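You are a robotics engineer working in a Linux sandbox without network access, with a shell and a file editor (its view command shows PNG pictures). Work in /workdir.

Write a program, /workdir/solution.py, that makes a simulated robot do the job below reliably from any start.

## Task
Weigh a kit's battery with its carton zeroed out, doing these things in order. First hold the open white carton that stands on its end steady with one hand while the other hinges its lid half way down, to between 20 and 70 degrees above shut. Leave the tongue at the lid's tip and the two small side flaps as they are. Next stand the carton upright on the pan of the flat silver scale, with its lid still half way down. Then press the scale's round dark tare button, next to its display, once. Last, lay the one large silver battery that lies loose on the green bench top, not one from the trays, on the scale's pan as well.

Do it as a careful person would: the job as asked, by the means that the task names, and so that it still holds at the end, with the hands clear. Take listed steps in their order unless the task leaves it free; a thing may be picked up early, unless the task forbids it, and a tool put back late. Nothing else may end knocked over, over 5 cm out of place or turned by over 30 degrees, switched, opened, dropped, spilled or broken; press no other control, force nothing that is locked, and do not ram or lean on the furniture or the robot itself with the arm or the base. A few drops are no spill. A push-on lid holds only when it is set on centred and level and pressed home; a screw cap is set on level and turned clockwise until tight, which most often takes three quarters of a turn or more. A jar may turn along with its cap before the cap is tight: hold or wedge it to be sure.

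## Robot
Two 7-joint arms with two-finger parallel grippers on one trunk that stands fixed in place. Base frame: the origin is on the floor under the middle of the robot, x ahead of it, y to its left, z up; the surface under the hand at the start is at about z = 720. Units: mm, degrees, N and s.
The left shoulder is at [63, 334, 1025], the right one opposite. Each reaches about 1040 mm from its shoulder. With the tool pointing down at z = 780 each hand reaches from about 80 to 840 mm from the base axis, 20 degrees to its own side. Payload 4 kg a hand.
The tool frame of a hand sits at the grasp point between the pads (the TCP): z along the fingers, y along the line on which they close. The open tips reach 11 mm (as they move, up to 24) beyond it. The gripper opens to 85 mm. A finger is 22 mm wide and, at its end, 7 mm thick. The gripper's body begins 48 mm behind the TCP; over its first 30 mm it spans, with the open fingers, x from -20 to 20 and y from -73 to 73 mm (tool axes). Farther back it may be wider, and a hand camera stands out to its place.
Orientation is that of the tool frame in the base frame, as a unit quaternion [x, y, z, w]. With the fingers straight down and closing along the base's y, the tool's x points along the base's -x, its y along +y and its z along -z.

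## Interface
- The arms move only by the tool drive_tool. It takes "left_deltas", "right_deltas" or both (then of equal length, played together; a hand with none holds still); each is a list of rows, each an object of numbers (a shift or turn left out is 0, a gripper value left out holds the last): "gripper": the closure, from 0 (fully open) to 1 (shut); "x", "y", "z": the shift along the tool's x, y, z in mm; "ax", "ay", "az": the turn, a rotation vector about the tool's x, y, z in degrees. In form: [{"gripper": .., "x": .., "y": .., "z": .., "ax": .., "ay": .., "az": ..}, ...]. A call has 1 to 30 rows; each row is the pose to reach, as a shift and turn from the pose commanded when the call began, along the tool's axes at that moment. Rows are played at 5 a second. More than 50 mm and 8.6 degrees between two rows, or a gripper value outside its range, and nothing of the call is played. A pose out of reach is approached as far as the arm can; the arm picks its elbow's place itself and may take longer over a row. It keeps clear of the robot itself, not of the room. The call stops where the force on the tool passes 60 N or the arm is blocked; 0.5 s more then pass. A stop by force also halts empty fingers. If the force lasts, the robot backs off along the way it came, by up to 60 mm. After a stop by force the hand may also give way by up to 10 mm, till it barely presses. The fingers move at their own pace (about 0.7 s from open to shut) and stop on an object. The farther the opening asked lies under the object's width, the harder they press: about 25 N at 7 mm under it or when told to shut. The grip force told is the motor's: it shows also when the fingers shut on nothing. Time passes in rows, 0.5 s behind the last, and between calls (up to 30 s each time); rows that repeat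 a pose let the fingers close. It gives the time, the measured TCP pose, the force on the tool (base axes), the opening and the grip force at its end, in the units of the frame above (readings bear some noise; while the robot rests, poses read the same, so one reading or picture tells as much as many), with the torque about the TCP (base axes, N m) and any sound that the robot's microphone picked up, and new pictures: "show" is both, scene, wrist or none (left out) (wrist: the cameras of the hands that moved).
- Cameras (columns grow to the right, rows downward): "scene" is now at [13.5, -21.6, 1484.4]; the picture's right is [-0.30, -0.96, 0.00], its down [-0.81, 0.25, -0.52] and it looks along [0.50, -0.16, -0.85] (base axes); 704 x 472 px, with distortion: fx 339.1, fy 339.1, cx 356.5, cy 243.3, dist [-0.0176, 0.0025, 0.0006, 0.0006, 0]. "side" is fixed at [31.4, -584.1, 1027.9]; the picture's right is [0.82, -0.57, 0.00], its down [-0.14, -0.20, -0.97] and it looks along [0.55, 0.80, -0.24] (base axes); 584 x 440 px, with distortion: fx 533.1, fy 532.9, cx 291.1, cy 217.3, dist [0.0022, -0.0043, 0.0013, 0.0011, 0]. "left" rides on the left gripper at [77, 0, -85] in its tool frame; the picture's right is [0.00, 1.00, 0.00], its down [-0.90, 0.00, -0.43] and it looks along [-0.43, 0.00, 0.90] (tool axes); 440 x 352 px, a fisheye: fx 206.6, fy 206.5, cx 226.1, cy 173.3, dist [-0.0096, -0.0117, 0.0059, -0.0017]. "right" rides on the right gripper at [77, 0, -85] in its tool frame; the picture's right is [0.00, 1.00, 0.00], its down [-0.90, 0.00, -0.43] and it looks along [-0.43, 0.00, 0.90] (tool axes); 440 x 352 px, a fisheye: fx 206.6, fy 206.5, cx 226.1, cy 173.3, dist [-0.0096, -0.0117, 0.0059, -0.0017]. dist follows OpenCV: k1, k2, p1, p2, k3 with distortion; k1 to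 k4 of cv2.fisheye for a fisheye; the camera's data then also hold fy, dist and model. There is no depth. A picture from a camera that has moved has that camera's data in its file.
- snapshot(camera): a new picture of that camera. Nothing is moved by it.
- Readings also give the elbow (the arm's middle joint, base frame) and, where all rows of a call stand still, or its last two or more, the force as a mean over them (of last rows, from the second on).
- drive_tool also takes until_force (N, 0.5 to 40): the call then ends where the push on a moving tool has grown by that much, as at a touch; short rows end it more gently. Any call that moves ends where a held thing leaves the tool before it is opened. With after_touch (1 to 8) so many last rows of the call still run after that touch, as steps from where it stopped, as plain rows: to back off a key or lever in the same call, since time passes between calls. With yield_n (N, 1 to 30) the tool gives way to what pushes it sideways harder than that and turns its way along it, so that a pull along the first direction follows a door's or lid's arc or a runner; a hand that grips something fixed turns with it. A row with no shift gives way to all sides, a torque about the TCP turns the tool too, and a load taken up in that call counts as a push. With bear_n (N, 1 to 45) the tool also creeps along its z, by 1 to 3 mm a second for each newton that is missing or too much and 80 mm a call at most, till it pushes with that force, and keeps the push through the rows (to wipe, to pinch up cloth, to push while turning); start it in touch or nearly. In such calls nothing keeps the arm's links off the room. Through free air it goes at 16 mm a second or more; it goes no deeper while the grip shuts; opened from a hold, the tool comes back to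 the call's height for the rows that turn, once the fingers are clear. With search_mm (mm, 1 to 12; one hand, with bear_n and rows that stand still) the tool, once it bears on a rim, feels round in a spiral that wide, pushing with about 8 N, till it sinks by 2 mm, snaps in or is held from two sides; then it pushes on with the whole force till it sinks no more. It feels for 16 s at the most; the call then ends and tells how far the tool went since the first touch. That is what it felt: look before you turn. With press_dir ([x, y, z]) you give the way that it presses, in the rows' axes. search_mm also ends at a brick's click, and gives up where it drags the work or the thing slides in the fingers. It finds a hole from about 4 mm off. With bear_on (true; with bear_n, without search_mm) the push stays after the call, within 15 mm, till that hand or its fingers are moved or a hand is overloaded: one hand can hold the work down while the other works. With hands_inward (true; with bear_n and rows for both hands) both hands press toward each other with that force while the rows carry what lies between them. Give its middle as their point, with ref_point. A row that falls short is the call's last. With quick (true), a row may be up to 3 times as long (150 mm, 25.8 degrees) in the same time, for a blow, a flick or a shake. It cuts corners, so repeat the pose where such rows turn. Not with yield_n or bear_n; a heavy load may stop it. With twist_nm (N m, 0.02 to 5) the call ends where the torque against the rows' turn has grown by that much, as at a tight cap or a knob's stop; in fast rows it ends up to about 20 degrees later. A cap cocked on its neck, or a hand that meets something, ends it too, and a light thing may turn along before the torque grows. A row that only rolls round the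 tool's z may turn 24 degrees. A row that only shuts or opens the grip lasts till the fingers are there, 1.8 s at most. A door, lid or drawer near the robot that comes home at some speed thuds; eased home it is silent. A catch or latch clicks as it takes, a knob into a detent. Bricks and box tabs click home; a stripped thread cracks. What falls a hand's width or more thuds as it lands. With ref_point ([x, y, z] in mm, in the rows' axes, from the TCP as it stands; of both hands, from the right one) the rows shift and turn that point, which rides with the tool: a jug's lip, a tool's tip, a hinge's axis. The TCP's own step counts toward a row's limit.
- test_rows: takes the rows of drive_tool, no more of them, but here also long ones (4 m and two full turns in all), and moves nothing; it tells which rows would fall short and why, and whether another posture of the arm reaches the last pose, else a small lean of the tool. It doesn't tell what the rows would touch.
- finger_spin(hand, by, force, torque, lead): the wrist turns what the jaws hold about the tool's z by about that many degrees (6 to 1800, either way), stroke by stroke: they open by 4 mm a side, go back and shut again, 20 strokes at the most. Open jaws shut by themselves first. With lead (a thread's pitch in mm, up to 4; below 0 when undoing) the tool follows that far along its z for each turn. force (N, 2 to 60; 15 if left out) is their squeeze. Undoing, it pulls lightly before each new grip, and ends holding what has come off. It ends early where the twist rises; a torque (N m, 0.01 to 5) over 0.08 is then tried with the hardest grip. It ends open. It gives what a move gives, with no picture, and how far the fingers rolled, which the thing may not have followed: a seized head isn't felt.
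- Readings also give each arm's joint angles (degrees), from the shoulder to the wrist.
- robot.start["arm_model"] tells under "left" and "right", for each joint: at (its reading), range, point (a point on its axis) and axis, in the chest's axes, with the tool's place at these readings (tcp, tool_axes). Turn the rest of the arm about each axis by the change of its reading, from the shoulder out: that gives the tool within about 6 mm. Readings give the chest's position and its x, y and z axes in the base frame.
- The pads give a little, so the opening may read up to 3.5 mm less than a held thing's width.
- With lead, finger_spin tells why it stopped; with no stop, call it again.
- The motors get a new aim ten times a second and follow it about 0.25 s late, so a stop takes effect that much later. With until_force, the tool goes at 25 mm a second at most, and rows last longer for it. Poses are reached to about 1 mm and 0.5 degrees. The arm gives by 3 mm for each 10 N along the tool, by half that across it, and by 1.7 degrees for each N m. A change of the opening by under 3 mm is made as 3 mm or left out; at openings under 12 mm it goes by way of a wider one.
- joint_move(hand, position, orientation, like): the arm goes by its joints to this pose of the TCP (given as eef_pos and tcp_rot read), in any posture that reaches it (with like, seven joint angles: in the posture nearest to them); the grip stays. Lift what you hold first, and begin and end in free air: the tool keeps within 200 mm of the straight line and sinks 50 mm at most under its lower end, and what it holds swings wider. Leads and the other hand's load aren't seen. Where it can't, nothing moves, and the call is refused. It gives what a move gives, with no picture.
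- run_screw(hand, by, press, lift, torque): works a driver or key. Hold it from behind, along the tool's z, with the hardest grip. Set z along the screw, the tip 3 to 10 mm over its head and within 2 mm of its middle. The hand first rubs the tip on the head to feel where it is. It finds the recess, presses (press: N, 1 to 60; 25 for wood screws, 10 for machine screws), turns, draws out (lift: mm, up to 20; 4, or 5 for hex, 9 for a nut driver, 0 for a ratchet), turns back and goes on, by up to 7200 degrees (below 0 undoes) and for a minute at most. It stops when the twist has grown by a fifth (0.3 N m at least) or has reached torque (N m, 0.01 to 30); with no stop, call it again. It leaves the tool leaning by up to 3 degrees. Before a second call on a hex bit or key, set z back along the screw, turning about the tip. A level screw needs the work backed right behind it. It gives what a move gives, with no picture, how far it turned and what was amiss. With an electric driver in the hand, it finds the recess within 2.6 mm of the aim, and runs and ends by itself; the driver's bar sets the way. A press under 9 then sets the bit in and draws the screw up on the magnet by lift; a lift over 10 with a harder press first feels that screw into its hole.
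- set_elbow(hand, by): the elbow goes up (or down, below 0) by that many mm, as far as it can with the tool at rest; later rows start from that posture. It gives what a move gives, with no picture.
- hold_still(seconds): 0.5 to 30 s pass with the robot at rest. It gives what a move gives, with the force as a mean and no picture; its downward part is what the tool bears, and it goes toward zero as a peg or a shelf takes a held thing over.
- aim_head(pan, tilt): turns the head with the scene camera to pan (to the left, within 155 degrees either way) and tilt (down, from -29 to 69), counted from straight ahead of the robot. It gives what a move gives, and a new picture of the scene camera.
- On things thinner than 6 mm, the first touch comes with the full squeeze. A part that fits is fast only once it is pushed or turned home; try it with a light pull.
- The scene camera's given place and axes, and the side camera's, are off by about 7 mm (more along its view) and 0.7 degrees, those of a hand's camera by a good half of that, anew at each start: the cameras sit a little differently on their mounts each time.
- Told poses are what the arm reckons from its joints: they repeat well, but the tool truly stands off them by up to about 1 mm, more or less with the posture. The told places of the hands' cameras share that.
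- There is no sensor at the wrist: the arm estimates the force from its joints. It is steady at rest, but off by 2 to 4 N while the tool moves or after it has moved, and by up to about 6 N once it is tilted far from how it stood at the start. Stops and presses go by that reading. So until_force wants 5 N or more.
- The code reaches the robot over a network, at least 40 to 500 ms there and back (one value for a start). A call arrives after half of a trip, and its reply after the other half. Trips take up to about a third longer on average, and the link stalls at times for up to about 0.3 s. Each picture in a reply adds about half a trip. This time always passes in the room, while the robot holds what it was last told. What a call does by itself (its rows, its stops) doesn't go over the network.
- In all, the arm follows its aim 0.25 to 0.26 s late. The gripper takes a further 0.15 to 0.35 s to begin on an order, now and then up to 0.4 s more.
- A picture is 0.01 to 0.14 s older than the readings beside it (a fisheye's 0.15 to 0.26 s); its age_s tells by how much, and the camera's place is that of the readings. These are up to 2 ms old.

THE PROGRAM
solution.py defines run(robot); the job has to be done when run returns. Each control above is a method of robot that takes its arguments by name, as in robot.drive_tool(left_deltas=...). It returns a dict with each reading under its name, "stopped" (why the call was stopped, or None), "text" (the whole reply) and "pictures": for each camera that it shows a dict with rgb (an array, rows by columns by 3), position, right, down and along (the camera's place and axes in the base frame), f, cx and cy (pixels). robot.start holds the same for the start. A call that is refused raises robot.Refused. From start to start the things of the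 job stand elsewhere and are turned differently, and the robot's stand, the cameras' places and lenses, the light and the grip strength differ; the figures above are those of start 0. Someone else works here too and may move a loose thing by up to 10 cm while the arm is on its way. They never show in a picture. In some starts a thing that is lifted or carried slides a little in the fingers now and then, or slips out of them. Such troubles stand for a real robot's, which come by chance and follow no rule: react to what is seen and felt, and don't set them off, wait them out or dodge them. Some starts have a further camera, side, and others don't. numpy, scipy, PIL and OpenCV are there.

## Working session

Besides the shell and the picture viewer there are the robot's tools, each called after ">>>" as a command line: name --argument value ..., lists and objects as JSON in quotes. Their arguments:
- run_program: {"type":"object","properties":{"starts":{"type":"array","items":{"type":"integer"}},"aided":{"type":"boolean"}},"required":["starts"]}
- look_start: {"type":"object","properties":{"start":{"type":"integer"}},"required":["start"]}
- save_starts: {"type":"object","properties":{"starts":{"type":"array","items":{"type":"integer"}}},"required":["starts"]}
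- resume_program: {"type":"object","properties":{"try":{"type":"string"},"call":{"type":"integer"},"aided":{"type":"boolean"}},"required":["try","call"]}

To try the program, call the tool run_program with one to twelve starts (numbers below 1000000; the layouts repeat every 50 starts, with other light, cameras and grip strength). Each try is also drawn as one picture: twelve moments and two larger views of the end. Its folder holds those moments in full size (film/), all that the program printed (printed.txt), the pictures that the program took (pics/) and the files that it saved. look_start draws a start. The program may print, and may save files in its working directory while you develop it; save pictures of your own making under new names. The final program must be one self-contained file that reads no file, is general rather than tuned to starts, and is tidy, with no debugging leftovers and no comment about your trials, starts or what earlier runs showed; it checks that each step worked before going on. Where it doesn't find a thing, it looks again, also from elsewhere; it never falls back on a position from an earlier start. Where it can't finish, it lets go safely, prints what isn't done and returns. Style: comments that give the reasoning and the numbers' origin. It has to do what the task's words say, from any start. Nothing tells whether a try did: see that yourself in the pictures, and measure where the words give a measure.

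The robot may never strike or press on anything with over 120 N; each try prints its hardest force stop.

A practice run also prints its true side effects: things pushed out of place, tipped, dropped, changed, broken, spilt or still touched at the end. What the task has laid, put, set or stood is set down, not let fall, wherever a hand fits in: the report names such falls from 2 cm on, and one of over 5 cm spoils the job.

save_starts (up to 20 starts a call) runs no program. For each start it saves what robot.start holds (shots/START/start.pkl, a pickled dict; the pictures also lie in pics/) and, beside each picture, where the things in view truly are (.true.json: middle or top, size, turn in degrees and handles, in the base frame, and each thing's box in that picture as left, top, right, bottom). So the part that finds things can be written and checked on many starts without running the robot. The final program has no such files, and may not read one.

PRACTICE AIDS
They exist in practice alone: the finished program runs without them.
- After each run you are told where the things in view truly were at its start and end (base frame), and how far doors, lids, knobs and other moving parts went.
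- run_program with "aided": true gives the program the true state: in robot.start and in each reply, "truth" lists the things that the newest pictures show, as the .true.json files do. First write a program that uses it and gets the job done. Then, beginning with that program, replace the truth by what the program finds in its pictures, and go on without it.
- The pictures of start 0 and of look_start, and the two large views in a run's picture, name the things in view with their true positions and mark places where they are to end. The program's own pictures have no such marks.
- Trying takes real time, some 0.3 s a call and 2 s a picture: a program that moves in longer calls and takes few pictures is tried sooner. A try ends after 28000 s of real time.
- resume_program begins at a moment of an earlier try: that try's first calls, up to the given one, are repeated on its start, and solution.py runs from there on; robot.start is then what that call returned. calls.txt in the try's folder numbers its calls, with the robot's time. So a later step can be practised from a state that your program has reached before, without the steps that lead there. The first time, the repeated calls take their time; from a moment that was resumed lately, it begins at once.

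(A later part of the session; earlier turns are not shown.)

```bash
cd /workdir; cat src/c_view.py src/d_find.py
```

```text
# --------------------------------------------------------------------------- pictures

class View:
    """A picture with its camera, and for each pixel how unlike the green bench it is."""

    def __init__(self, picture, robot_balls):
        self.rgb = np.asarray(picture["rgb"], np.float32)
        self.place = np.array(picture["position"], float)
        self.axes = np.array([picture["right"], picture["down"], picture["along"]], float)
        self.focal = np.array([picture["f"], picture.get("fy", picture["f"])])
        self.centre = np.array([picture["cx"], picture["cy"]])
        self.dist = np.array(picture.get("dist", np.zeros(5)), float)
        self.fisheye = picture.get("model") == "fisheye"
        smooth = cv2.GaussianBlur(self.rgb, (0, 0), 0.7)
        self.grey = np.log(smooth.mean(axis=2) + 8)
        # Green over red is the bench's mark: shadows leave it alone, and dividing by the
        # bench's own value takes out most of a colour cast.
        greenness = np.log((smooth[..., 1] + 6) / (smooth[..., 0] + 6))
        bench = greenness > 0.3
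        typical = np.median(greenness[bench]) if bench.any() else 0.6
        self.thing = np.clip((0.85 - greenness / typical) / 0.5, 0, 1).astype(np.float32)
        self.yellow = np.log((smooth[..., 0] + 8) / (smooth[..., 2] + 8))
        # A hand camera sits inside the balls that cover it; those hide nothing from it.
        near = np.linalg.norm(robot_balls[:, :3] - self.place, axis=1) < robot_balls[:, 3] + 15
        self.robot_balls = robot_balls[~near]

    def project(self, points):
        x, y, z = np.moveaxis((np.asarray(points, float) - self.place) @ self.axes.T, -1, 0)
        k = self.dist
        if self.fisheye:
            r = np.hypot(x, y) + 1e-9
            angle = np.arctan2(r, z)
            a2 = np.minimum(angle ** 2, 2.0)     # the polynomial holds only inside the picture
            gain = angle * (1 + a2 * (k[0] + a2 * (k[1] + a2 * (k[2] + a2 * k[3])))) / r
            return np.stack([x * gain, y * gain], axis=-1) * self.focal + self.centre
        x, y = x / np.maximum(z, 1.0), y / np.maximum(z, 1.0)
        r2 = np.minimum(x * x + y * y, 4.0)
        gain = 1 + r2 * (k[0] + r2 * (k[1] + r2 * k[4]))
        return np.stack([x * gain + 2 * k[2] * x * y + k[3] * (r2 + 2 * x * x),
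                         y * gain + 2 * k[3] * x * y + k[2] * (r2 + 2 * y * y)],
                        axis=-1) * self.focal + self.centre

    def sample(self, image, points, outside=0.0):
        """The image's values where points in space show; the points may have any shape."""
        pixels = self.project(points).astype(np.float32)
        flat = np.pad(pixels.reshape(-1, 2), ((0, -pixels[..., 0].size % 512 + 512), (0, 0)))
        values = cv2.remap(image, flat.reshape(-1, 512, 2), None, cv2.INTER_LINEAR, borderValue=outside)
        return values.ravel()[:pixels[..., 0].size].reshape(pixels.shape[:-1])

    def sees(self, points):
        """Whether each point is inside the picture and not behind the robot."""
        pixels = self.project(points)
        inside = np.all((pixels > 2) & (pixels < np.array(self.grey.shape[::-1]) - 3), axis=-1)
        # The fisheye's round picture ends about 62 degrees off its axis.
        rays = unit(points - self.place)
        inside &= rays @ self.axes[2] > cos(60.0)
        reach = np.linalg.norm(points - self.place, axis=-1, keepdims=True)
        centres = self.robot_balls[:, :3] - self.place
        along = rays @ centres.T
        miss = np.sum(centres ** 2, axis=1) - along ** 2
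        return inside & ~np.any((along > 0) & (along < reach) & (miss < self.robot_balls[:, 3] ** 2), axis=-1)


class Clutter:
    """Where something may stand on the bench, as a grid of 10 mm cells.

    A cell is free if any picture shows bench behind it; what is left is an outer bound
    of the things, so nearness to it is a cost and not a ban.
    """
    CELL = 10.0
    LOW = np.array([100.0, -520.0, BENCH_Z + 5])
    SHAPE = (82, 112, 12)

    def __init__(self, views):
        self.centres = self.LOW + self.CELL * np.moveaxis(np.indices(self.SHAPE), 0, -1)
        self.taken = np.ones(self.SHAPE, bool)
        self.carve(views)

    def carve(self, views):
        for view in views:
            # Widen the things by 3 pixels, about the error of the cameras' places.
            solid = cv2.morphologyEx((view.thing > 0.5).astype(np.uint8), cv2.MORPH_OPEN, np.ones((2, 2)))
            solid = cv2.dilate(solid, np.ones((7, 7))).astype(np.float32)
            self.taken[self.taken] = view.sample(solid, self.centres[self.taken], 1.0) > 0.5

    def without(self, *boxes):
        """The distance field with boxes (pose, half length, half width) emptied."""
        taken = self.taken.copy()
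        for pose, half_x, half_y in boxes:
            x, y, _ = np.moveaxis(pose.local(self.centres), -1, 0)
            taken &= ~((np.abs(x) < half_x) & (np.abs(y) < half_y))
        taken = np.logical_and.accumulate(taken, axis=2)     # nothing floats in the air
        taken = ndimage.binary_opening(taken, np.ones((2, 2, 1)))    # slivers are no things
        return ndimage.distance_transform_edt(~taken) * self.CELL - self.CELL / 2

    @classmethod
    def room(cls, field, balls):
        """How far each ball stays from what the field holds."""
        index = (balls[..., :3] - cls.LOW) / cls.CELL
        inside = np.clip(index, 0, np.array(cls.SHAPE) - 1)
        near = ndimage.map_coordinates(field, inside.reshape(-1, 3).T, order=1).reshape(balls.shape[:-1])
        return np.hypot(np.maximum(near, 0), cls.CELL * np.linalg.norm(index - inside, axis=-1)) - balls[..., 3]


# --------------------------------------------------------------------------- outlines

class Probes(NamedTuple):
    """Pairs of points on either side of a shape's visible edges, in the shape's frame."""
    inner: np.ndarray
    outer: np.ndarray
    outline: np.ndarray      # whether the outer point is off the shape
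    weight: np.ndarray       # the length of edge that the pair stands for, in pixels


class Shape:
    """A thing as flat convex faces (label, corners); an edge shows where the label changes."""

    def __init__(self, faces, spacing):
        self.faces = [(label, np.array(corners, float)) for label, corners in faces]
        pieces = []
        for _, corners in self.faces:
            for a, b in zip(corners, np.roll(corners, -1, axis=0)):
                count = math.ceil(np.linalg.norm(b - a) / spacing)
                pieces += [(a + (b - a) * (i + 0.5) / count, (b - a) / count) for i in range(count)]
        pieces = np.array(pieces)
        single = np.unique(pieces[:, 0].round(1), axis=0, return_index=True)[1]
        self.middles, self.runs = pieces[single, 0], pieces[single, 1]

    def labels(self, eye, points):
        """The label of the nearest face on the ray from the eye to each point, or -1."""
        rays = points - eye
        nearest, found = np.full(len(points), np.inf), np.full(len(points), -1)
        for label, corners in self.faces:
            sides = np.roll(corners, -1, axis=0) - corners
            normal = np.cross(sides[0], sides[1])
            depth = (corners[0] - eye) @ normal / (rays @ normal + 1e-9)
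            inward = np.cross(normal, sides)
            hit = np.all((eye + rays * depth[:, None]) @ inward.T > np.sum(corners * inward, axis=1), axis=1)
            hit &= (depth > 0) & (depth < nearest)
            nearest[hit], found[hit] = depth[hit], label
        return found

    def probes(self, view, pose, offset):
        eye = pose.local(view.place)
        rays = self.middles - eye
        pixel = np.linalg.norm(rays, axis=1) / view.focal[0]
        # An edge is blurred over 3 to 4 pixels, so nearer probes would tell nothing more.
        step = unit(np.cross(rays, self.runs)) * np.maximum(offset, 1.8 * pixel)[:, None]
        first, second = self.labels(eye, self.middles + step), self.labels(eye, self.middles - step)
        step[first < second] *= -1
        keep = (first != second) & view.sees(pose.world(self.middles))
        middles, step = self.middles[keep], step[keep]
        # Edges that fall on one another in the picture, as those of a face seen edge on
        # do, share their weight: else such a pose would count one edge several times.
        pixels = view.project(pose.world(middles))
        runs = view.project(pose.world(middles + self.runs[keep])) - pixels
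        lengths, along = np.linalg.norm(runs, axis=1) + 0.01, unit(runs)
        beside = along[:, ::-1] * (1, -1)
        apart, ahead = (np.abs(axis @ pixels.T - np.sum(axis * pixels, axis=1)[:, None]) for axis in (beside, along))
        overlap = np.clip((lengths[:, None] + lengths) / 2 - ahead, 0, lengths) * (apart < 3)
        return Probes(middles + step, middles - step, np.minimum(first, second)[keep] < 0,
                      lengths ** 2 / overlap.sum(axis=1))


def rectangle(middle, half, z):
    return [(middle[0] + i * half[0], middle[1] + j * half[1], z) for i, j in ((-1, -1), (1, -1), (1, 1), (-1, 1))]


def block(outline, height, top, walls):
    """The faces of an outline raised by a height, with these labels for its top and walls."""
    low = np.array(outline, float)
    high = low + UP * height
    return [(top, high)] + [(walls[i % len(walls)], [low[i - 1], low[i], high[i], high[i - 1]])
                            for i in range(len(low))]


def carton_shape(lid):
    x, y = CARTON_W / 2, CARTON_D / 2
    faces = block(rectangle((0, 0), (x, y), 0), CARTON_H, 0, (1, 2))
    for half, start, end in ((x, 0.0, LID_LENGTH), (x - 2, LID_LENGTH, LID_LENGTH + TONGUE_LENGTH)):
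        faces.append((3, [(side * half, y - out * cos(lid), CARTON_H + out * sin(lid))
                          for side, out in ((-1, start), (1, start), (1, end), (-1, end))]))
    for side in (-1, 1):
        faces.append((4, [(side * (x + out * sin(FLAP_LEAN)), edge, CARTON_H + out * cos(FLAP_LEAN))
                          for edge, out in ((6 - y, 0), (y - 2, 0), (y - 2, FLAP_LENGTH), (6 - y, FLAP_LENGTH))]))
    return Shape(faces, 3.0)


def scale_shape():
    inner = rectangle((0, 0), (SCALE_L / 2 - SCALE_CORNER, SCALE_W / 2 - SCALE_CORNER), 0)
    outline = [corner + SCALE_CORNER * heading(180 + 90 * i + angle)
               for i, corner in enumerate(inner) for angle in (0, 30, 60, 90)]
    button = [(*BUTTON_AT, SCALE_H + 2) + BUTTON_RADIUS * heading(angle) for angle in range(0, 360, 30)]
    # The lower half of its walls mirrors the bench and does not show.
    return Shape(block(np.array(outline) + UP * SCALE_H / 2, SCALE_H / 2, 0, (0,))
                 + [(1, button), (2, rectangle(DISPLAY_AT, DISPLAY_HALF, SCALE_H + 0.2))], 6.0)


def cell_shape():
    tape = rectangle((CELL_L / 2 - CELL_TAPE / 2, 0), (CELL_TAPE / 2, CELL_W / 2), CELL_H + 0.1)
    wire = rectangle((CELL_L / 2 + CELL_LEAD / 2 - 4, 0), (CELL_LEAD / 2 - 4, 2), CELL_H / 2)
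    plug = rectangle((CELL_L / 2 + CELL_LEAD - 4, 0), (4, 3.5), CELL_H / 2)
    return Shape(block(rectangle((0, 0), (CELL_L / 2, CELL_W / 2), 0), CELL_H, 0, (0,))
                 + [(1, tape), (2, wire), (3, plug)], 3.0)


OPEN_CARTON, SCALE, CELL = carton_shape(LID_OPEN), scale_shape(), cell_shape()


def agreement(views, probes, places, turns, shading=1.0):
    """How well each of a stack of poses puts the probes astride the pictures' edges, -1 to 1.

    An edge counts where bench lies outside it or, by the share given as shading, where the
    brightness steps; bench inside the shape speaks against the pose.
    """
    total, weights = 0.0, 20.0       # a few pixels of matching edge prove nothing
    for view, probe in zip(views, probes):
        points = np.stack([probe.inner, probe.outer]) @ np.swapaxes(turns, 1, 2)[:, None] + places[:, None, None]
        (thing, beyond), (grey, other_grey) = (np.swapaxes(view.sample(image, points, 1.0), 0, 1)
                                               for image in (view.thing, view.grey))
        # A step of 15 percent, five times the grain, counts half.
        step = np.abs(grey - other_grey)
        edge = np.maximum(probe.outline * (thing - beyond), shading * step / (step + 0.15))
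        # Edges within the shape depend on the light, so they have less say.
        weight = probe.weight * np.where(probe.outline, 1.0, 0.4 * shading)
        total, weights = total + (thing * edge - 0.5 * (1 - thing)) @ weight, weights + weight.sum()
    return total / weights + np.zeros(len(places))


class Fit(NamedTuple):
    pose: Pose
    score: float


LEVEL = np.eye(3)[:2]


def fit(shape, start, views, spread, shading=1.0, shifts=LEVEL, axis=UP, pivot=None):
    """The best pose within about twice the spread (mm), by rounds of random tries that close in.

    The thing may shift along the rows of shifts and turn about the axis through the pivot.
    """
    dice = np.random.default_rng(0)
    radius = np.linalg.norm(shape.middles - shape.middles.mean(axis=0), axis=1).mean()
    pivot = start.p if pivot is None else pivot
    tries = np.vstack([np.zeros(len(shifts) + 1), dice.normal(0, spread, (400, len(shifts) + 1))])
    pose = start
    while True:
        probes = [shape.probes(view, pose, min(6.0, 0.6 * spread)) for view in views]
        turns = Rotation.from_rotvec(np.outer(tries[:, -1] / radius, axis)).as_matrix()
        places = pivot + turns @ (start.p - pivot) + tries[:, :-1] @ shifts
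        scores = agreement(views, probes, places, turns @ start.R, shading)
        order = np.argsort(-scores)
        pose = Pose(places[order[0]], turns[order[0]] @ start.R)
        if spread < 0.4:
            return Fit(pose, float(scores[order[0]]))
        # Steps along the differences of good tries follow a ridge that plain noise would miss.
        spread *= 0.7
        good = tries[order[:20]]
        a, b, c = good[dice.integers(0, len(good), (3, 160))]
        tries = np.vstack([good, a + 0.7 * (b - c) + dice.normal(0, 0.4 * spread, a.shape)])


def mount_error(view, tool):
    """How far a hand's camera sits off its told place (tool axes), from its own open fingers."""
    # Each pad shows its light narrow side and its dark gripping face; it is 36 long.
    faces = []
    for side in (-1, 1):
        inner, outer = side * FULL_OPENING / 2, side * (FULL_OPENING / 2 + 6.5)
        faces += [(0, [(11, inner, 8), (11, outer, 8), (11, outer, -28), (11, inner, -28)]),
                  (1, [(11, inner, 8), (-11, inner, 8), (-11, inner, -28), (11, inner, -28)])]
    pads = fit(Shape(faces, 1.5), tool, [view], 5.0, shifts=np.eye(3), axis=np.zeros(3))
    return -tool.local(pads.pose.p) if pads.score > 0.55 else np.zeros(3)


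# The part of the bench top that the hands reach, as a map.
MAP_STEP = 4.0
MAP = np.moveaxis(np.mgrid[100:930:MAP_STEP, -480:560:MAP_STEP, BENCH_Z:BENCH_Z + 1], 0, -1)[:, :, 0]


def head_error(head, hand_views):
    """The shift that lays the head camera's map of the bench over that of the hand cameras.

    Its 0.7 degrees of error come to 10 to 25 mm on the bench, which is a carton's depth.
    """
    def edges(view):
        thing = view.sample(view.thing, MAP + UP * 10, 1.0)
        return (thing - cv2.GaussianBlur(thing, (0, 0), 4)) * view.sees(MAP)

    reach = 10
    match = cv2.matchTemplate(sum(map(edges, hand_views)), edges(head)[reach:-reach, reach:-reach], cv2.TM_CCORR)
    match = cv2.resize(match, None, fx=5, fy=5, interpolation=cv2.INTER_CUBIC)
    return np.array([*(np.array(np.unravel_index(np.argmax(match), match.shape)) - 2) / 5 - reach, 0]) * MAP_STEP


def likely_places(views, half, heights, count):
    """Where an upright thing with this half footprint, which fills these heights, stands out."""
    rim = 12.0
    # The mean over the pictures, the near ones first; what none of them sees counts as covered.
    filled, weights = 1e-3, 1e-3
    for view in views:
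        for z in heights:
            points = MAP + UP * z
            weight = view.sees(points) * view.focal[0] ** 2 / np.sum((points - view.place) ** 2, axis=-1)
            filled, weights = filled + weight * view.sample(view.thing, points), weights + weight
    solid = filled / weights
    reach = math.ceil((np.hypot(*half) + 2 * rim) / MAP_STEP)
    u, v = MAP_STEP * np.mgrid[-reach:reach + 1, -reach:reach + 1]
    contrast = np.zeros(solid.shape)
    for yaw in range(0, 180, 15):
        beyond = np.maximum(np.abs(u * cos(yaw) + v * sin(yaw)) - half[0], np.abs(v * cos(yaw) - u * sin(yaw)) - half[1])
        core, ring = beyond < 0, np.abs(beyond - rim) < rim / 2
        contrast = np.maximum(contrast, cv2.filter2D(solid, -1, core / core.sum() - ring / ring.sum()))
    peaks = np.argwhere((contrast == ndimage.maximum_filter(contrast, 11)) & (contrast > 0.15))
    peaks = sorted(map(tuple, peaks), key=lambda peak: -contrast[peak])[:count]
    return [MAP[peak] for peak in peaks]


def off_scale(scale, points):
    """How far points are outside the scale's rim, seen from above; below 0 they are over it."""
    return (np.abs(scale.local(points)[..., :2]) - (SCALE_L / 2, SCALE_W / 2)).max(axis=-1)


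def inside_pan(scale, points):
    """How far the outermost of the points is inside the pan's edge."""
    return (PAN_HALF - np.abs(scale.local(points)[..., :2] - PAN_MIDDLE)).min(axis=(-1, -2))


def resting(scale, pose):
    """The pose upright on what is under it, which is the bench or the scale."""
    on_scale = scale is not None and off_scale(scale, pose.p) < 0
    return spot([*pose.p[:2], PAN_Z if on_scale else BENCH_Z], pose.yaw)


def any_way_round(shape, views, poses, shading):
    """Fits near the best of the poses, and near the best that faces the other way."""
    shifts = np.array([(x, y, 0) for x in range(-12, 13, 4) for y in range(-12, 13, 4)])
    rough = []
    for pose in poses:
        probes = [shape.probes(view, pose, 5.0) for view in views]
        scores = agreement(views, probes, pose.p + shifts, np.tile(pose.R, (len(shifts), 1, 1)), shading)
        rough.append(Fit(pose.shifted(shifts[np.argmax(scores)]), scores.max()))
    first = max(rough, key=lambda found: found.score)
    second = max((found for found in rough if abs(wrap(found.pose.yaw - first.pose.yaw)) > 120),
                 key=lambda found: found.score)
    return [fit(shape, found.pose, views, 3.0, shading) for found in (first, second)]


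def mark_contrast(views, channel, pose, mark, around):
    """By how much a channel is higher on a thing's mark than around it, where that shows best."""
    mark, around = pose.world(mark), pose.world(around)
    contrasts = [view.sample(channel(view), mark).mean() - np.median(view.sample(channel(view), around))
                 for view in views if view.sees(mark).all()]
    return max(contrasts, default=0.0)


def button_shows(views, scale):
    ring = heading(np.arange(0, 360, 30))
    middle = np.array([*BUTTON_AT, SCALE_H + 2])
    return mark_contrast(views, lambda view: -view.grey, scale, middle + ring * 6.5, middle + ring * 15)


def tape_shows(views, cell):
    def across(x):
        return [(x, y, CELL_H) for y in (-9, -5, 5, 9)]

    return mark_contrast(views, lambda view: view.yellow, cell, across(CELL_L / 2 - CELL_TAPE / 2),
                         across(-20) + across(0) + across(15))


YAWS = range(0, 360, 15)
# Seen from afar, the right thing matches 0.4 to 0.8 of its outline, and what merely looks
# like it up to 0.25, or 0.5 if it is the same shape but lacks the mark. Close by the right
# one matches 0.55 and more, and 0.45 where it is silver on silver.
FAR_MATCH, SURE_MATCH, NEAR_MATCH = 0.28, 0.45, 0.4


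def best_of(groups):
    """The best pose from groups of fits, or None; ends with the first group that leaves no doubt."""
    best = Fit(None, FAR_MATCH)
    for fits in groups:
        best = max([best, *fits], key=lambda found: found.score)
        if best.score > SURE_MATCH:
            break
    return best.pose


def find_scale(views, last):
    def groups():
        if last is not None:
            yield [found for found in [fit(SCALE, last, views, 5.0)] if found.score > SURE_MATCH]
        for place in likely_places(views, (SCALE_L / 2, SCALE_W / 2), [SCALE_H], 3):
            fits = any_way_round(SCALE, views, [spot(place, yaw) for yaw in YAWS], 0.0)
            # Its two ends have one outline: the dark button tells them apart.
            found = max((fit(SCALE, found.pose, views, 2.0) for found in fits),
                        key=lambda found: button_shows(views, found.pose))
            yield [found] if button_shows(views, found.pose) > 0.15 else []

    return best_of(groups())


def find_carton(views, scale, last, lid):
    shape = carton_shape(lid)

    def groups():
        # Against the pan there is no green to tell it by, so there its shading has to do.
        if last is not None and last.p[2] > BENCH_Z + 9:
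            yield [found for found in [fit(shape, last, views, 4.0)] if found.score > SURE_MATCH]
        for place in likely_places(views, (CARTON_W / 2, CARTON_D / 2), [15, 40, 65, 90], 6):
            yield any_way_round(shape, views, [resting(scale, spot(place, yaw)) for yaw in YAWS], 0.0)

    return best_of(groups())


def tape_places(views, scale):
    """The two yellowest small spots on the scale or beside it."""
    points = MAP + UP * np.where(off_scale(scale, MAP) < 0, SCALE_H + CELL_H, CELL_H)[..., None]
    spots = np.zeros(MAP.shape[:2])
    for view in views:
        yellow = view.sample(view.yellow, points)
        spots += (yellow - ndimage.grey_opening(yellow, 5)) * view.sees(points)
    spots *= off_scale(scale, MAP) < CELL_L
    peaks = np.argwhere(spots == ndimage.maximum_filter(spots, 11))
    return [MAP[peak] for peak in sorted(map(tuple, peaks), key=lambda peak: -spots[peak])[:2]]


def find_cell(views, scale, last):
    """The loose battery; those in the trays have its tape, but no bench around them."""
    def taped(fits):
        return [found for found in fits if tape_shows(views, found.pose) > 0.25]

    def groups():
        if last is not None and last.p[2] > BENCH_Z + 9:
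            yield taped([fit(CELL, last, views, 3.0)])
        for place in likely_places(views, (CELL_L / 2, CELL_W / 2), [CELL_H], 10):
            yield taped(any_way_round(CELL, views, [resting(scale, spot(place, yaw)) for yaw in YAWS], 0.0))
        for place in tape_places(views, scale):
            poses = [resting(scale, spot(place - heading(yaw) * (CELL_L - CELL_TAPE) / 2, yaw)) for yaw in YAWS]
            yield taped(any_way_round(CELL, views, poses, 1.0))

    return best_of(groups())


def lid_angle(views, carton):
    """The lid's angle above shut that fits the pictures best."""
    # The carton's place may be off by a millimetre or two, which would pass for several degrees.
    places = carton.p + np.mgrid[-2:3, -2:3, -2:3].reshape(3, -1).T * 0.8
    turns = np.tile(carton.R, (len(places), 1, 1))

    def score(lid):
        shape = carton_shape(lid)
        probes = [shape.probes(view, carton, 0.0) for view in views]
        # Summed, not averaged: a lid that explains more of the edges is the likelier one.
        return (agreement(views, probes, places, turns).max() - 0.3) * sum(probe.weight.sum() for probe in probes)

    rough = max(range(0, 136, 3), key=score)
    return float(max((rough - 1, rough, rough + 1), key=score))


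def in_fingers(shape, expected, tool, view):
    """Where a held thing is now: between the pads it can only sink, shift and rock."""
    def near(drop, spread):
        return fit(shape, expected.shifted(-UP * drop), [view], spread, shifts=tool.R.T[[0, 2]],
                   axis=tool.R[:, 1], pivot=tool.p)

    # Nothing having happened is the likelier case, so another pose has to fit clearly better.
    same = near(0.0, 1.5)
    moved = max((near(drop, 5.0) for drop in (0.0, 12.0, 24.0)), key=lambda found: found.score)
    return moved if moved.score > same.score + 0.06 else same
```

```bash
cd /workdir; cat src/e_plan.py
```

```text
# --------------------------------------------------------------------------- planning

# Swings by the joints may sink by 50 mm and the hand hangs 75 mm lower when it rolls:
# from this height on they pass over the carton's lid.
SWING_Z = BENCH_Z + 255.0

SQUEEZE = 5.0            # asked for under a thing's width: half of the 25 N that 7 mm give
CELL_OPENING = 52.0
HOLD_HEIGHT = 50.0       # half way up: the fingers stay under the lid and over the scale
LID_GOAL = 42.0          # the middle of 20 to 70, less a little, as the crease creeps back up
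LID_RANGE = (24.0, 60.0)     # taken as done: 20 to 70 less 3 for the measure, and 7 more for creep


def over(arm, pose):
    """The pose lifted to swinging height, and drawn toward the shoulder where the reach runs out."""
    high = pose.at_height(SWING_Z)
    out = high.p - high.R[:, 2] * arm.hand - arm.shoulder
    reach = math.sqrt((arm.upper + arm.fore - 45) ** 2 - out[2] ** 2)
    return high.shifted(-unit(out * (1, 1, 0)) * max(0.0, np.hypot(*out[:2]) - reach))


def carton_balls(carton):
    """Balls that cover the standing carton with its lid half way down."""
    centres = [(x, 0, z) for x in (-20, 0, 20) for z in (14, 38, 62, 86, 108)]
    return np.column_stack([carton.world(centres), np.full(len(centres), 18.0)])


def clutter_cost(field, balls, poses):
    steps = in_steps(poses, 20.0, 10.0)
    room = Clutter.room(field, np.array([placed(balls, pose) for pose in steps])).min()
    return min(60.0, 0.4 * float(shortfall(room, 25.0, -5.0)))


class Hold(NamedTuple):
    """A way to hold the carton: the fingers' heading from its own x, and their pitch.

    From a narrow side (0 or 180) the fingers close on the broad faces; from the front
    (90) on the narrow ones. Either way the top stays free and in the hand camera's view.
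    """
    hand: str
    side: float
    pitch: float

    @property
    def width(self):
        return CARTON_W if self.side == 90 else CARTON_D

    @property
    def opening(self):
        return min(FULL_OPENING, self.width + 40.0)

    def poses(self, carton):
        """Above, before and at the carton."""
        azimuth = carton.yaw + self.side
        # The pads reach about 19 mm to each side of the TCP and are to lie on the card.
        short = 2.0 if self.side == 90 else 13.0
        hold = Pose(carton.p - heading(azimuth) * short + UP * HOLD_HEIGHT, aimed(azimuth, self.pitch))
        above = Pose(hold.p - heading(azimuth) * 52.0, aimed(azimuth, 60.0)).at_height(SWING_Z)
        return [above, hold.backed(75.0), hold]


# The shut fingertips in the tool frame: the corners of their end, and those of the knee
# at which they have grown to full thickness.
FINGERTIPS = np.array([(x, side * y, z) for x in (-11, 11) for side in (-1, 1)
                       for y, z in ((7.0, TIP), (12.5, TIP - 6.5))])


def push_pose(carton, far, lid, lean, slant):
    """The shut fingers against the back of the lid when it stands at that angle.

    far points away from the holding hand. The fingers lean back as the open lid does,
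    so that they pass under the tongue, and right themselves as it goes down; slant tips
    them away from the holding hand.
    """
    along, back = carton.R[:, 0], carton.R[:, 1]
    hinge = carton.world([0, CARTON_D / 2, CARTON_H])

    def ray(angle):
        return -back * cos(angle) + UP * sin(angle)

    finger = np.clip(lid + 8.0, 90.0, lean)
    R = tool_axes(-ray(finger) * cos(slant) - far * sin(slant), far)
    corners = FINGERTIPS @ R.T
    depth = corners @ ray(lid + 90)
    touch = np.average(corners, axis=0, weights=np.exp(-(depth - depth.min()) / 6))
    # The foremost corner lies in the lid's plane, 14 mm up its 20 and at most 8 mm off
    # its middle: clear of the rim, the tongue and the flaps.
    return Pose(hinge - ray(lid + 90) * depth.min() + ray(lid) * (14.0 - touch @ ray(lid))
                + along * (8.0 * far - touch).dot(along), R)


def push_poses(carton, far, lid_now, lid_goal, lean, slant):
    """The way in from above, the arc of the push, and the way out again."""
    def behind(lid):
        return push_pose(carton, far, lid, lean, slant).shifted(
            12.0 * (carton.R[:, 1] * sin(lid) + UP * cos(lid)))

    start = behind(lid_now)
    way_in = [start.backed(60.0).at_height(SWING_Z), start.backed(60.0), start]
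    count = max(2, math.ceil((lid_now - lid_goal) / 8))
    arc = [push_pose(carton, far, lid, lean, slant) for lid in np.linspace(lid_now, lid_goal, count)]
    clear = behind(lid_goal).shifted(carton.R[:, 1] * 15.0)
    return way_in, arc, [behind(lid_goal), clear, clear.shifted(far * 40.0).at_height(SWING_Z)]


def plan_push(body, hand, carton, far, others, lid_now):
    """The best (route, lean, slant) for the hand that pushes the lid."""
    best = (NO_ROUTE, 126.0, 0.0)
    # Less lean is easier on the arm, but lets the fingers brush the tongue.
    for lean, slant, dislike in ((126.0, 0.0, 0), (126.0, 12.0, 3), (108.0, 0.0, 30), (108.0, 12.0, 33)):
        if best[0].cost < dislike:
            break
        way_in, arc, way_back = push_poses(carton, far, lid_now, LID_GOAL, lean, slant)
        route = plan_route(body.arms[hand], way_in + arc[::3] + way_back, body.angles(hand), others, 0.0)
        if route.cost + dislike < best[0].cost:
            best = (route._replace(cost=route.cost + dislike), lean, slant)
    return best


def plan_holds(body, carton, lid, field):
    """Holds that leave the other hand a way to the lid, if it is still open: [(cost, hold, route)]."""
    plans = []
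    for hold in (Hold(h, s, p) for h in HANDS for s in (0, 180, 90) for p in (24.0, 34.0)):
        poses = hold.poses(carton)
        route = body.plan_alone(hold.hand, poses, hold.opening)
        if route.cost > 120:
            continue
        # From the front the open fingers have half the room, so that hold comes second.
        cost = route.cost + clutter_cost(field, hand_balls(hold.opening), poses) + 12 * (hold.side == 90)
        if lid > LID_RANGE[1]:
            holder = body.arms[hold.hand].balls(route.trail[-1], poses[-1], hold.width)
            cost += plan_push(body, other(hold.hand), carton, heading(carton.yaw + hold.side), holder, lid)[0].cost
        plans.append((cost, hold, route))
    return sorted((plan for plan in plans if plan[0] < 250), key=lambda plan: plan[0])


def carrying(pose, thing, goal):
    """What becomes of a pose that rides with a thing when that is brought to the goal."""
    return Pose(goal.world(thing.local(pose.p)), goal.R @ thing.R.T @ pose.R)


def in_tool(balls, pose):
    return np.column_stack([pose.local(balls[:, :3]), balls[:, 3]])


# Loads are carried low, so that one that slips falls less than 4 cm and the carton lands
# between the fingers. The battery's slides are harder to see, so it gets more room.
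CARTON_CARRY_Z, CELL_CARRY_Z = PAN_Z + 10.0, PAN_Z + 15.0
CARTON_FOOT = np.array(rectangle((0, 0), (CARTON_W / 2, CARTON_D / 2), 0))
CELL_FOOT = np.array(rectangle((0, 0), (CELL_L / 2, CELL_W / 2), 0) + [(CELL_L / 2 + CELL_LEAD, 0, 0)])


def doorsteps(scale):
    """Points on the bench before the display, from which a load comes on beside the button."""
    return [scale.world([-SCALE_L / 2 - 55, y, 0]) for y in (10, 55)]


def button_cost(scale, stops, half_length):
    """For carrying a load over the button, which it might press if it fell."""
    line = np.array([stop.world([(x * half_length, 0, 0) for x in (-1, 0, 1)]) for stop in in_steps(stops, 10.0, 10.0)])
    return 0.4 * float(shortfall(np.linalg.norm(scale.local(line)[..., :2] - BUTTON_AT, axis=-1).min(), 40.0, 10.0))


def plan_stand(body, hold, carton, scale, field):
    """The held carton's way to the pan, as its own poses; the last one is over its goal."""
    here = body.pose(hold.hand)
    load = np.vstack([hand_balls(hold.width), in_tool(carton_balls(carton), here)])
    # Straight there, or by way of a point before the scale, to keep off its neighbours.
    vias = [None] + (doorsteps(scale) if off_scale(scale, carton.p) > 0 else [])
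    best = (math.inf,)
    for turn in sorted(range(-135, 136, 15), key=abs):
        if best[0] < 0.06 * abs(turn):
            break
        # Toward the corner farthest from the button, 15 mm inside the pan's edge: that
        # leaves room for the hand at the button and for the battery.
        half = spot([0, 0, 0], carton.yaw + turn - scale.yaw).world(CARTON_FOOT).max(axis=0)[:2]
        goal = spot(scale.world([*(PAN_MIDDLE + PAN_HALF - half - 15.0), SCALE_H]), carton.yaw + turn)
        down = carrying(here, carton, goal)
        for via in vias:
            stops = [spot(carton.p, carton.yaw)] + ([] if via is None else [spot(via, carton.yaw + turn / 2)]) + [goal]
            stops = [stop.at_height(CARTON_CARRY_Z) for stop in stops]
            way = [carrying(here, carton, stop) for stop in stops]
            cost = (0.06 * abs(turn) + (via is not None) + clutter_cost(field, load, way)
                    + 0.3 * button_cost(scale, stops, CARTON_W / 2 - 10))
            if cost < best[0]:
                way += [down, *way_out(body.arms[hold.hand], down)]
                cost += body.plan(hold.hand, way, hold.width, keep_posture=True).cost
            if cost < best[0]:
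                best = (cost, stops)
    if best[0] > 200:
        raise Trouble("the holding hand has no way to the pan")
    return best[1]


def way_out(arm, pose):
    """Back along the fingers till they are clear of any of the things, then up."""
    return [pose.backed(70.0), over(arm, pose.backed(70.0))]


def legs(stops, scale):
    """The carton's way cut into legs, after each of which the hand camera checks the hold.

    The scale slides on the bench under less force than the arm can feel, so a carton that
    has sunk in the fingers would shove it along: near its rim the legs are a third as long.
    """
    steps = in_steps(stops, 13.0, 4.0)
    cut, leg = [], []
    for step in steps:
        leg.append(step)
        near_rim = off_scale(scale, step.world(CARTON_FOOT)).min() < 15 and off_scale(scale, step.p) > -10
        if near_rim or len(leg) == 3 or step is steps[0] or step is steps[-1]:
            cut, leg = cut + [leg], []
    return cut


def press_pose(scale, side):
    """The shut fingertips on the button's top, the camera toward this side of the scale."""
    return Pose(scale.world([*BUTTON_AT, SCALE_H + BUTTON_RISE + TIP]), downward(scale.yaw + side))


def plan_press(body, scale, carton):
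    """Ways to the tare button: [(cost, hand, side, route)], best first."""
    plans = []
    for hand in HANDS:
        # From the display's end the camera sees both the button and the display.
        for side in (180.0, 150.0, 210.0):
            press = press_pose(scale, side)
            route = body.plan_alone(hand, [over(body.arms[hand], press), press.shifted(UP * 45), press], 0.0)
            room = gap(placed(hand_balls(0.0), press), carton_balls(carton))
            plans.append((route.cost + shortfall(room, 25.0, 0.0) + 0.1 * abs(side - 180), hand, side, route))
    return sorted((plan for plan in plans if plan[0] < 150), key=lambda plan: plan[0])


def cell_grasp(cell, flip):
    """Fingers down across the battery's body, their tips 1.5 mm over what it lies on."""
    return Pose(cell.p + UP * (TIP + 1.0), downward(cell.yaw + flip))


def cell_balls(cell):
    centres = [(x, 0, 15) for x in (-18, 0, 18, CELL_L / 2 + CELL_LEAD - 12)]
    return np.column_stack([cell.world(centres), np.full(len(centres), 16.0)])


def cell_goals(scale, carton, flip):
    """For each heading, the place on the pan with most room: [(cost, pose)], best first."""
    shifts = np.array([(x, y, 0) for x in range(-56, 57, 7) for y in range(-56, 57, 7)]) @ scale.R.T
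    goals = []
    for yaw in YAWS:
        middle = spot(scale.world([*PAN_MIDDLE, SCALE_H]), scale.yaw + yaw)
        balls = np.vstack([placed(hand_balls(CELL_OPENING), cell_grasp(middle, flip)), cell_balls(middle)])
        room = gap(balls + np.pad(shifts, ((0, 0), (0, 1)))[:, None], carton_balls(carton))
        cost = shortfall(inside_pan(scale, middle.world(CELL_FOOT) + shifts[:, None]), 20.0, 0.0) + shortfall(room, 28.0, 3.0)
        goals.append((cost.min(), middle.shifted(shifts[np.argmin(cost)])))
    return sorted(goals, key=lambda goal: goal[0])


def detour(field, start, end):
    """The point by way of which the battery gets from start to end with most room."""
    vias = np.array([(x, y, BENCH_Z) for x in range(200, 720, 20) for y in range(-300, 400, 20)], float)
    # One ball stands for the battery with its lead, whichever way it is turned.
    way = np.concatenate([rod(np.broadcast_to(start, vias.shape), vias, 60.0, 12),
                          rod(vias, np.broadcast_to(end, vias.shape), 60.0, 12)], axis=1)
    way[..., 2] = CELL_CARRY_Z
    lengths = np.column_stack([np.linalg.norm(vias - start, axis=1), np.linalg.norm(vias - end, axis=1)])
    tight = np.maximum(0, 20.0 - Clutter.room(field, way)) ** 2
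    cost = lengths.sum(axis=1) + (tight * np.repeat(lengths, 12, axis=1) / 12).sum(axis=1) / 100
    return vias[np.argmin(cost)]


def open_bench(field, scale):
    """The place with most room on that part of the bench which both hands reach."""
    places = np.array([(x, y, BENCH_Z + 10, 0) for x in range(280, 421, 20) for y in range(-60, 121, 20)], float)
    room = np.minimum(Clutter.room(field, places), off_scale(scale, places[:, :3]))
    return np.array([*places[np.argmax(room), :2], BENCH_Z])


def cell_ways(cell, scale, carton, field, flip):
    """Ways of the battery to the pan, as its own poses: [(cost, stops)]."""
    goals = cell_goals(scale, carton, flip)[:6]
    if off_scale(scale, cell.p) < 0:
        return [(cost, [cell, goal]) for cost, goal in goals]
    ways = []
    for doorstep in doorsteps(scale):
        via = detour(field, cell.p, doorstep)
        share = np.linalg.norm(via - cell.p) / (np.linalg.norm(via - cell.p) + np.linalg.norm(doorstep - via))
        # It is turned over the open bench, and goes on to the scale as it is to lie.
        ways += [(cost, [cell, spot(via, cell.yaw + share * wrap(goal.yaw - cell.yaw)), spot(doorstep, goal.yaw), goal])
                 for cost, goal in goals]
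    return ways


def plan_cell(body, cell, scale, carton, field):
    """Ways to move the battery, [(cost, hand, flip, stops, route)], best first.

    They end on the pan, or, if no hand reaches both it and the battery, on the open bench.
    """
    plans = []
    for relay in (False, True):
        for flip in (0.0, 180.0):
            grasp = cell_grasp(cell, flip)
            load = np.vstack([hand_balls(CELL_W), in_tool(cell_balls(cell), grasp)])
            ways = ([(0.0, [cell, spot(open_bench(field, scale), cell.yaw)])] if relay
                    else cell_ways(cell, scale, carton, field, flip))
            best = dict.fromkeys(HANDS, (math.inf,))
            for cost, stops in ways:
                stops = [stop.at_height(CELL_CARRY_Z) for stop in stops]
                way = [cell_grasp(stop, flip) for stop in stops]
                passing = np.array([placed(load, pose) for pose in in_steps(way, 20.0, 10.0)])
                cost += (0.04 * abs(wrap(stops[-1].yaw - cell.yaw)) + button_cost(scale, stops, CELL_L / 2)
                         + shortfall(gap(passing, carton_balls(carton)).min(), 20.0, 0.0)
                         + clutter_cost(field, hand_balls(CELL_OPENING), [grasp, grasp.shifted(UP * 60)])
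                         + clutter_cost(field, hand_balls(CELL_W), way))
                for hand in (hand for hand in HANDS if cost < best[hand][0]):
                    arm = body.arms[hand]
                    route = body.plan_alone(hand, [over(arm, grasp), grasp.backed(60.0), grasp, *way,
                                                   *way_out(arm, way[-1])], CELL_OPENING)
                    if route.cost < 100 and cost + route.cost < best[hand][0]:
                        best[hand] = (cost + route.cost, hand, flip, stops, route)
            plans += [plan for plan in best.values() if plan[0] < 300]
        if plans:
            break
    return sorted(plans, key=lambda plan: plan[0])
```

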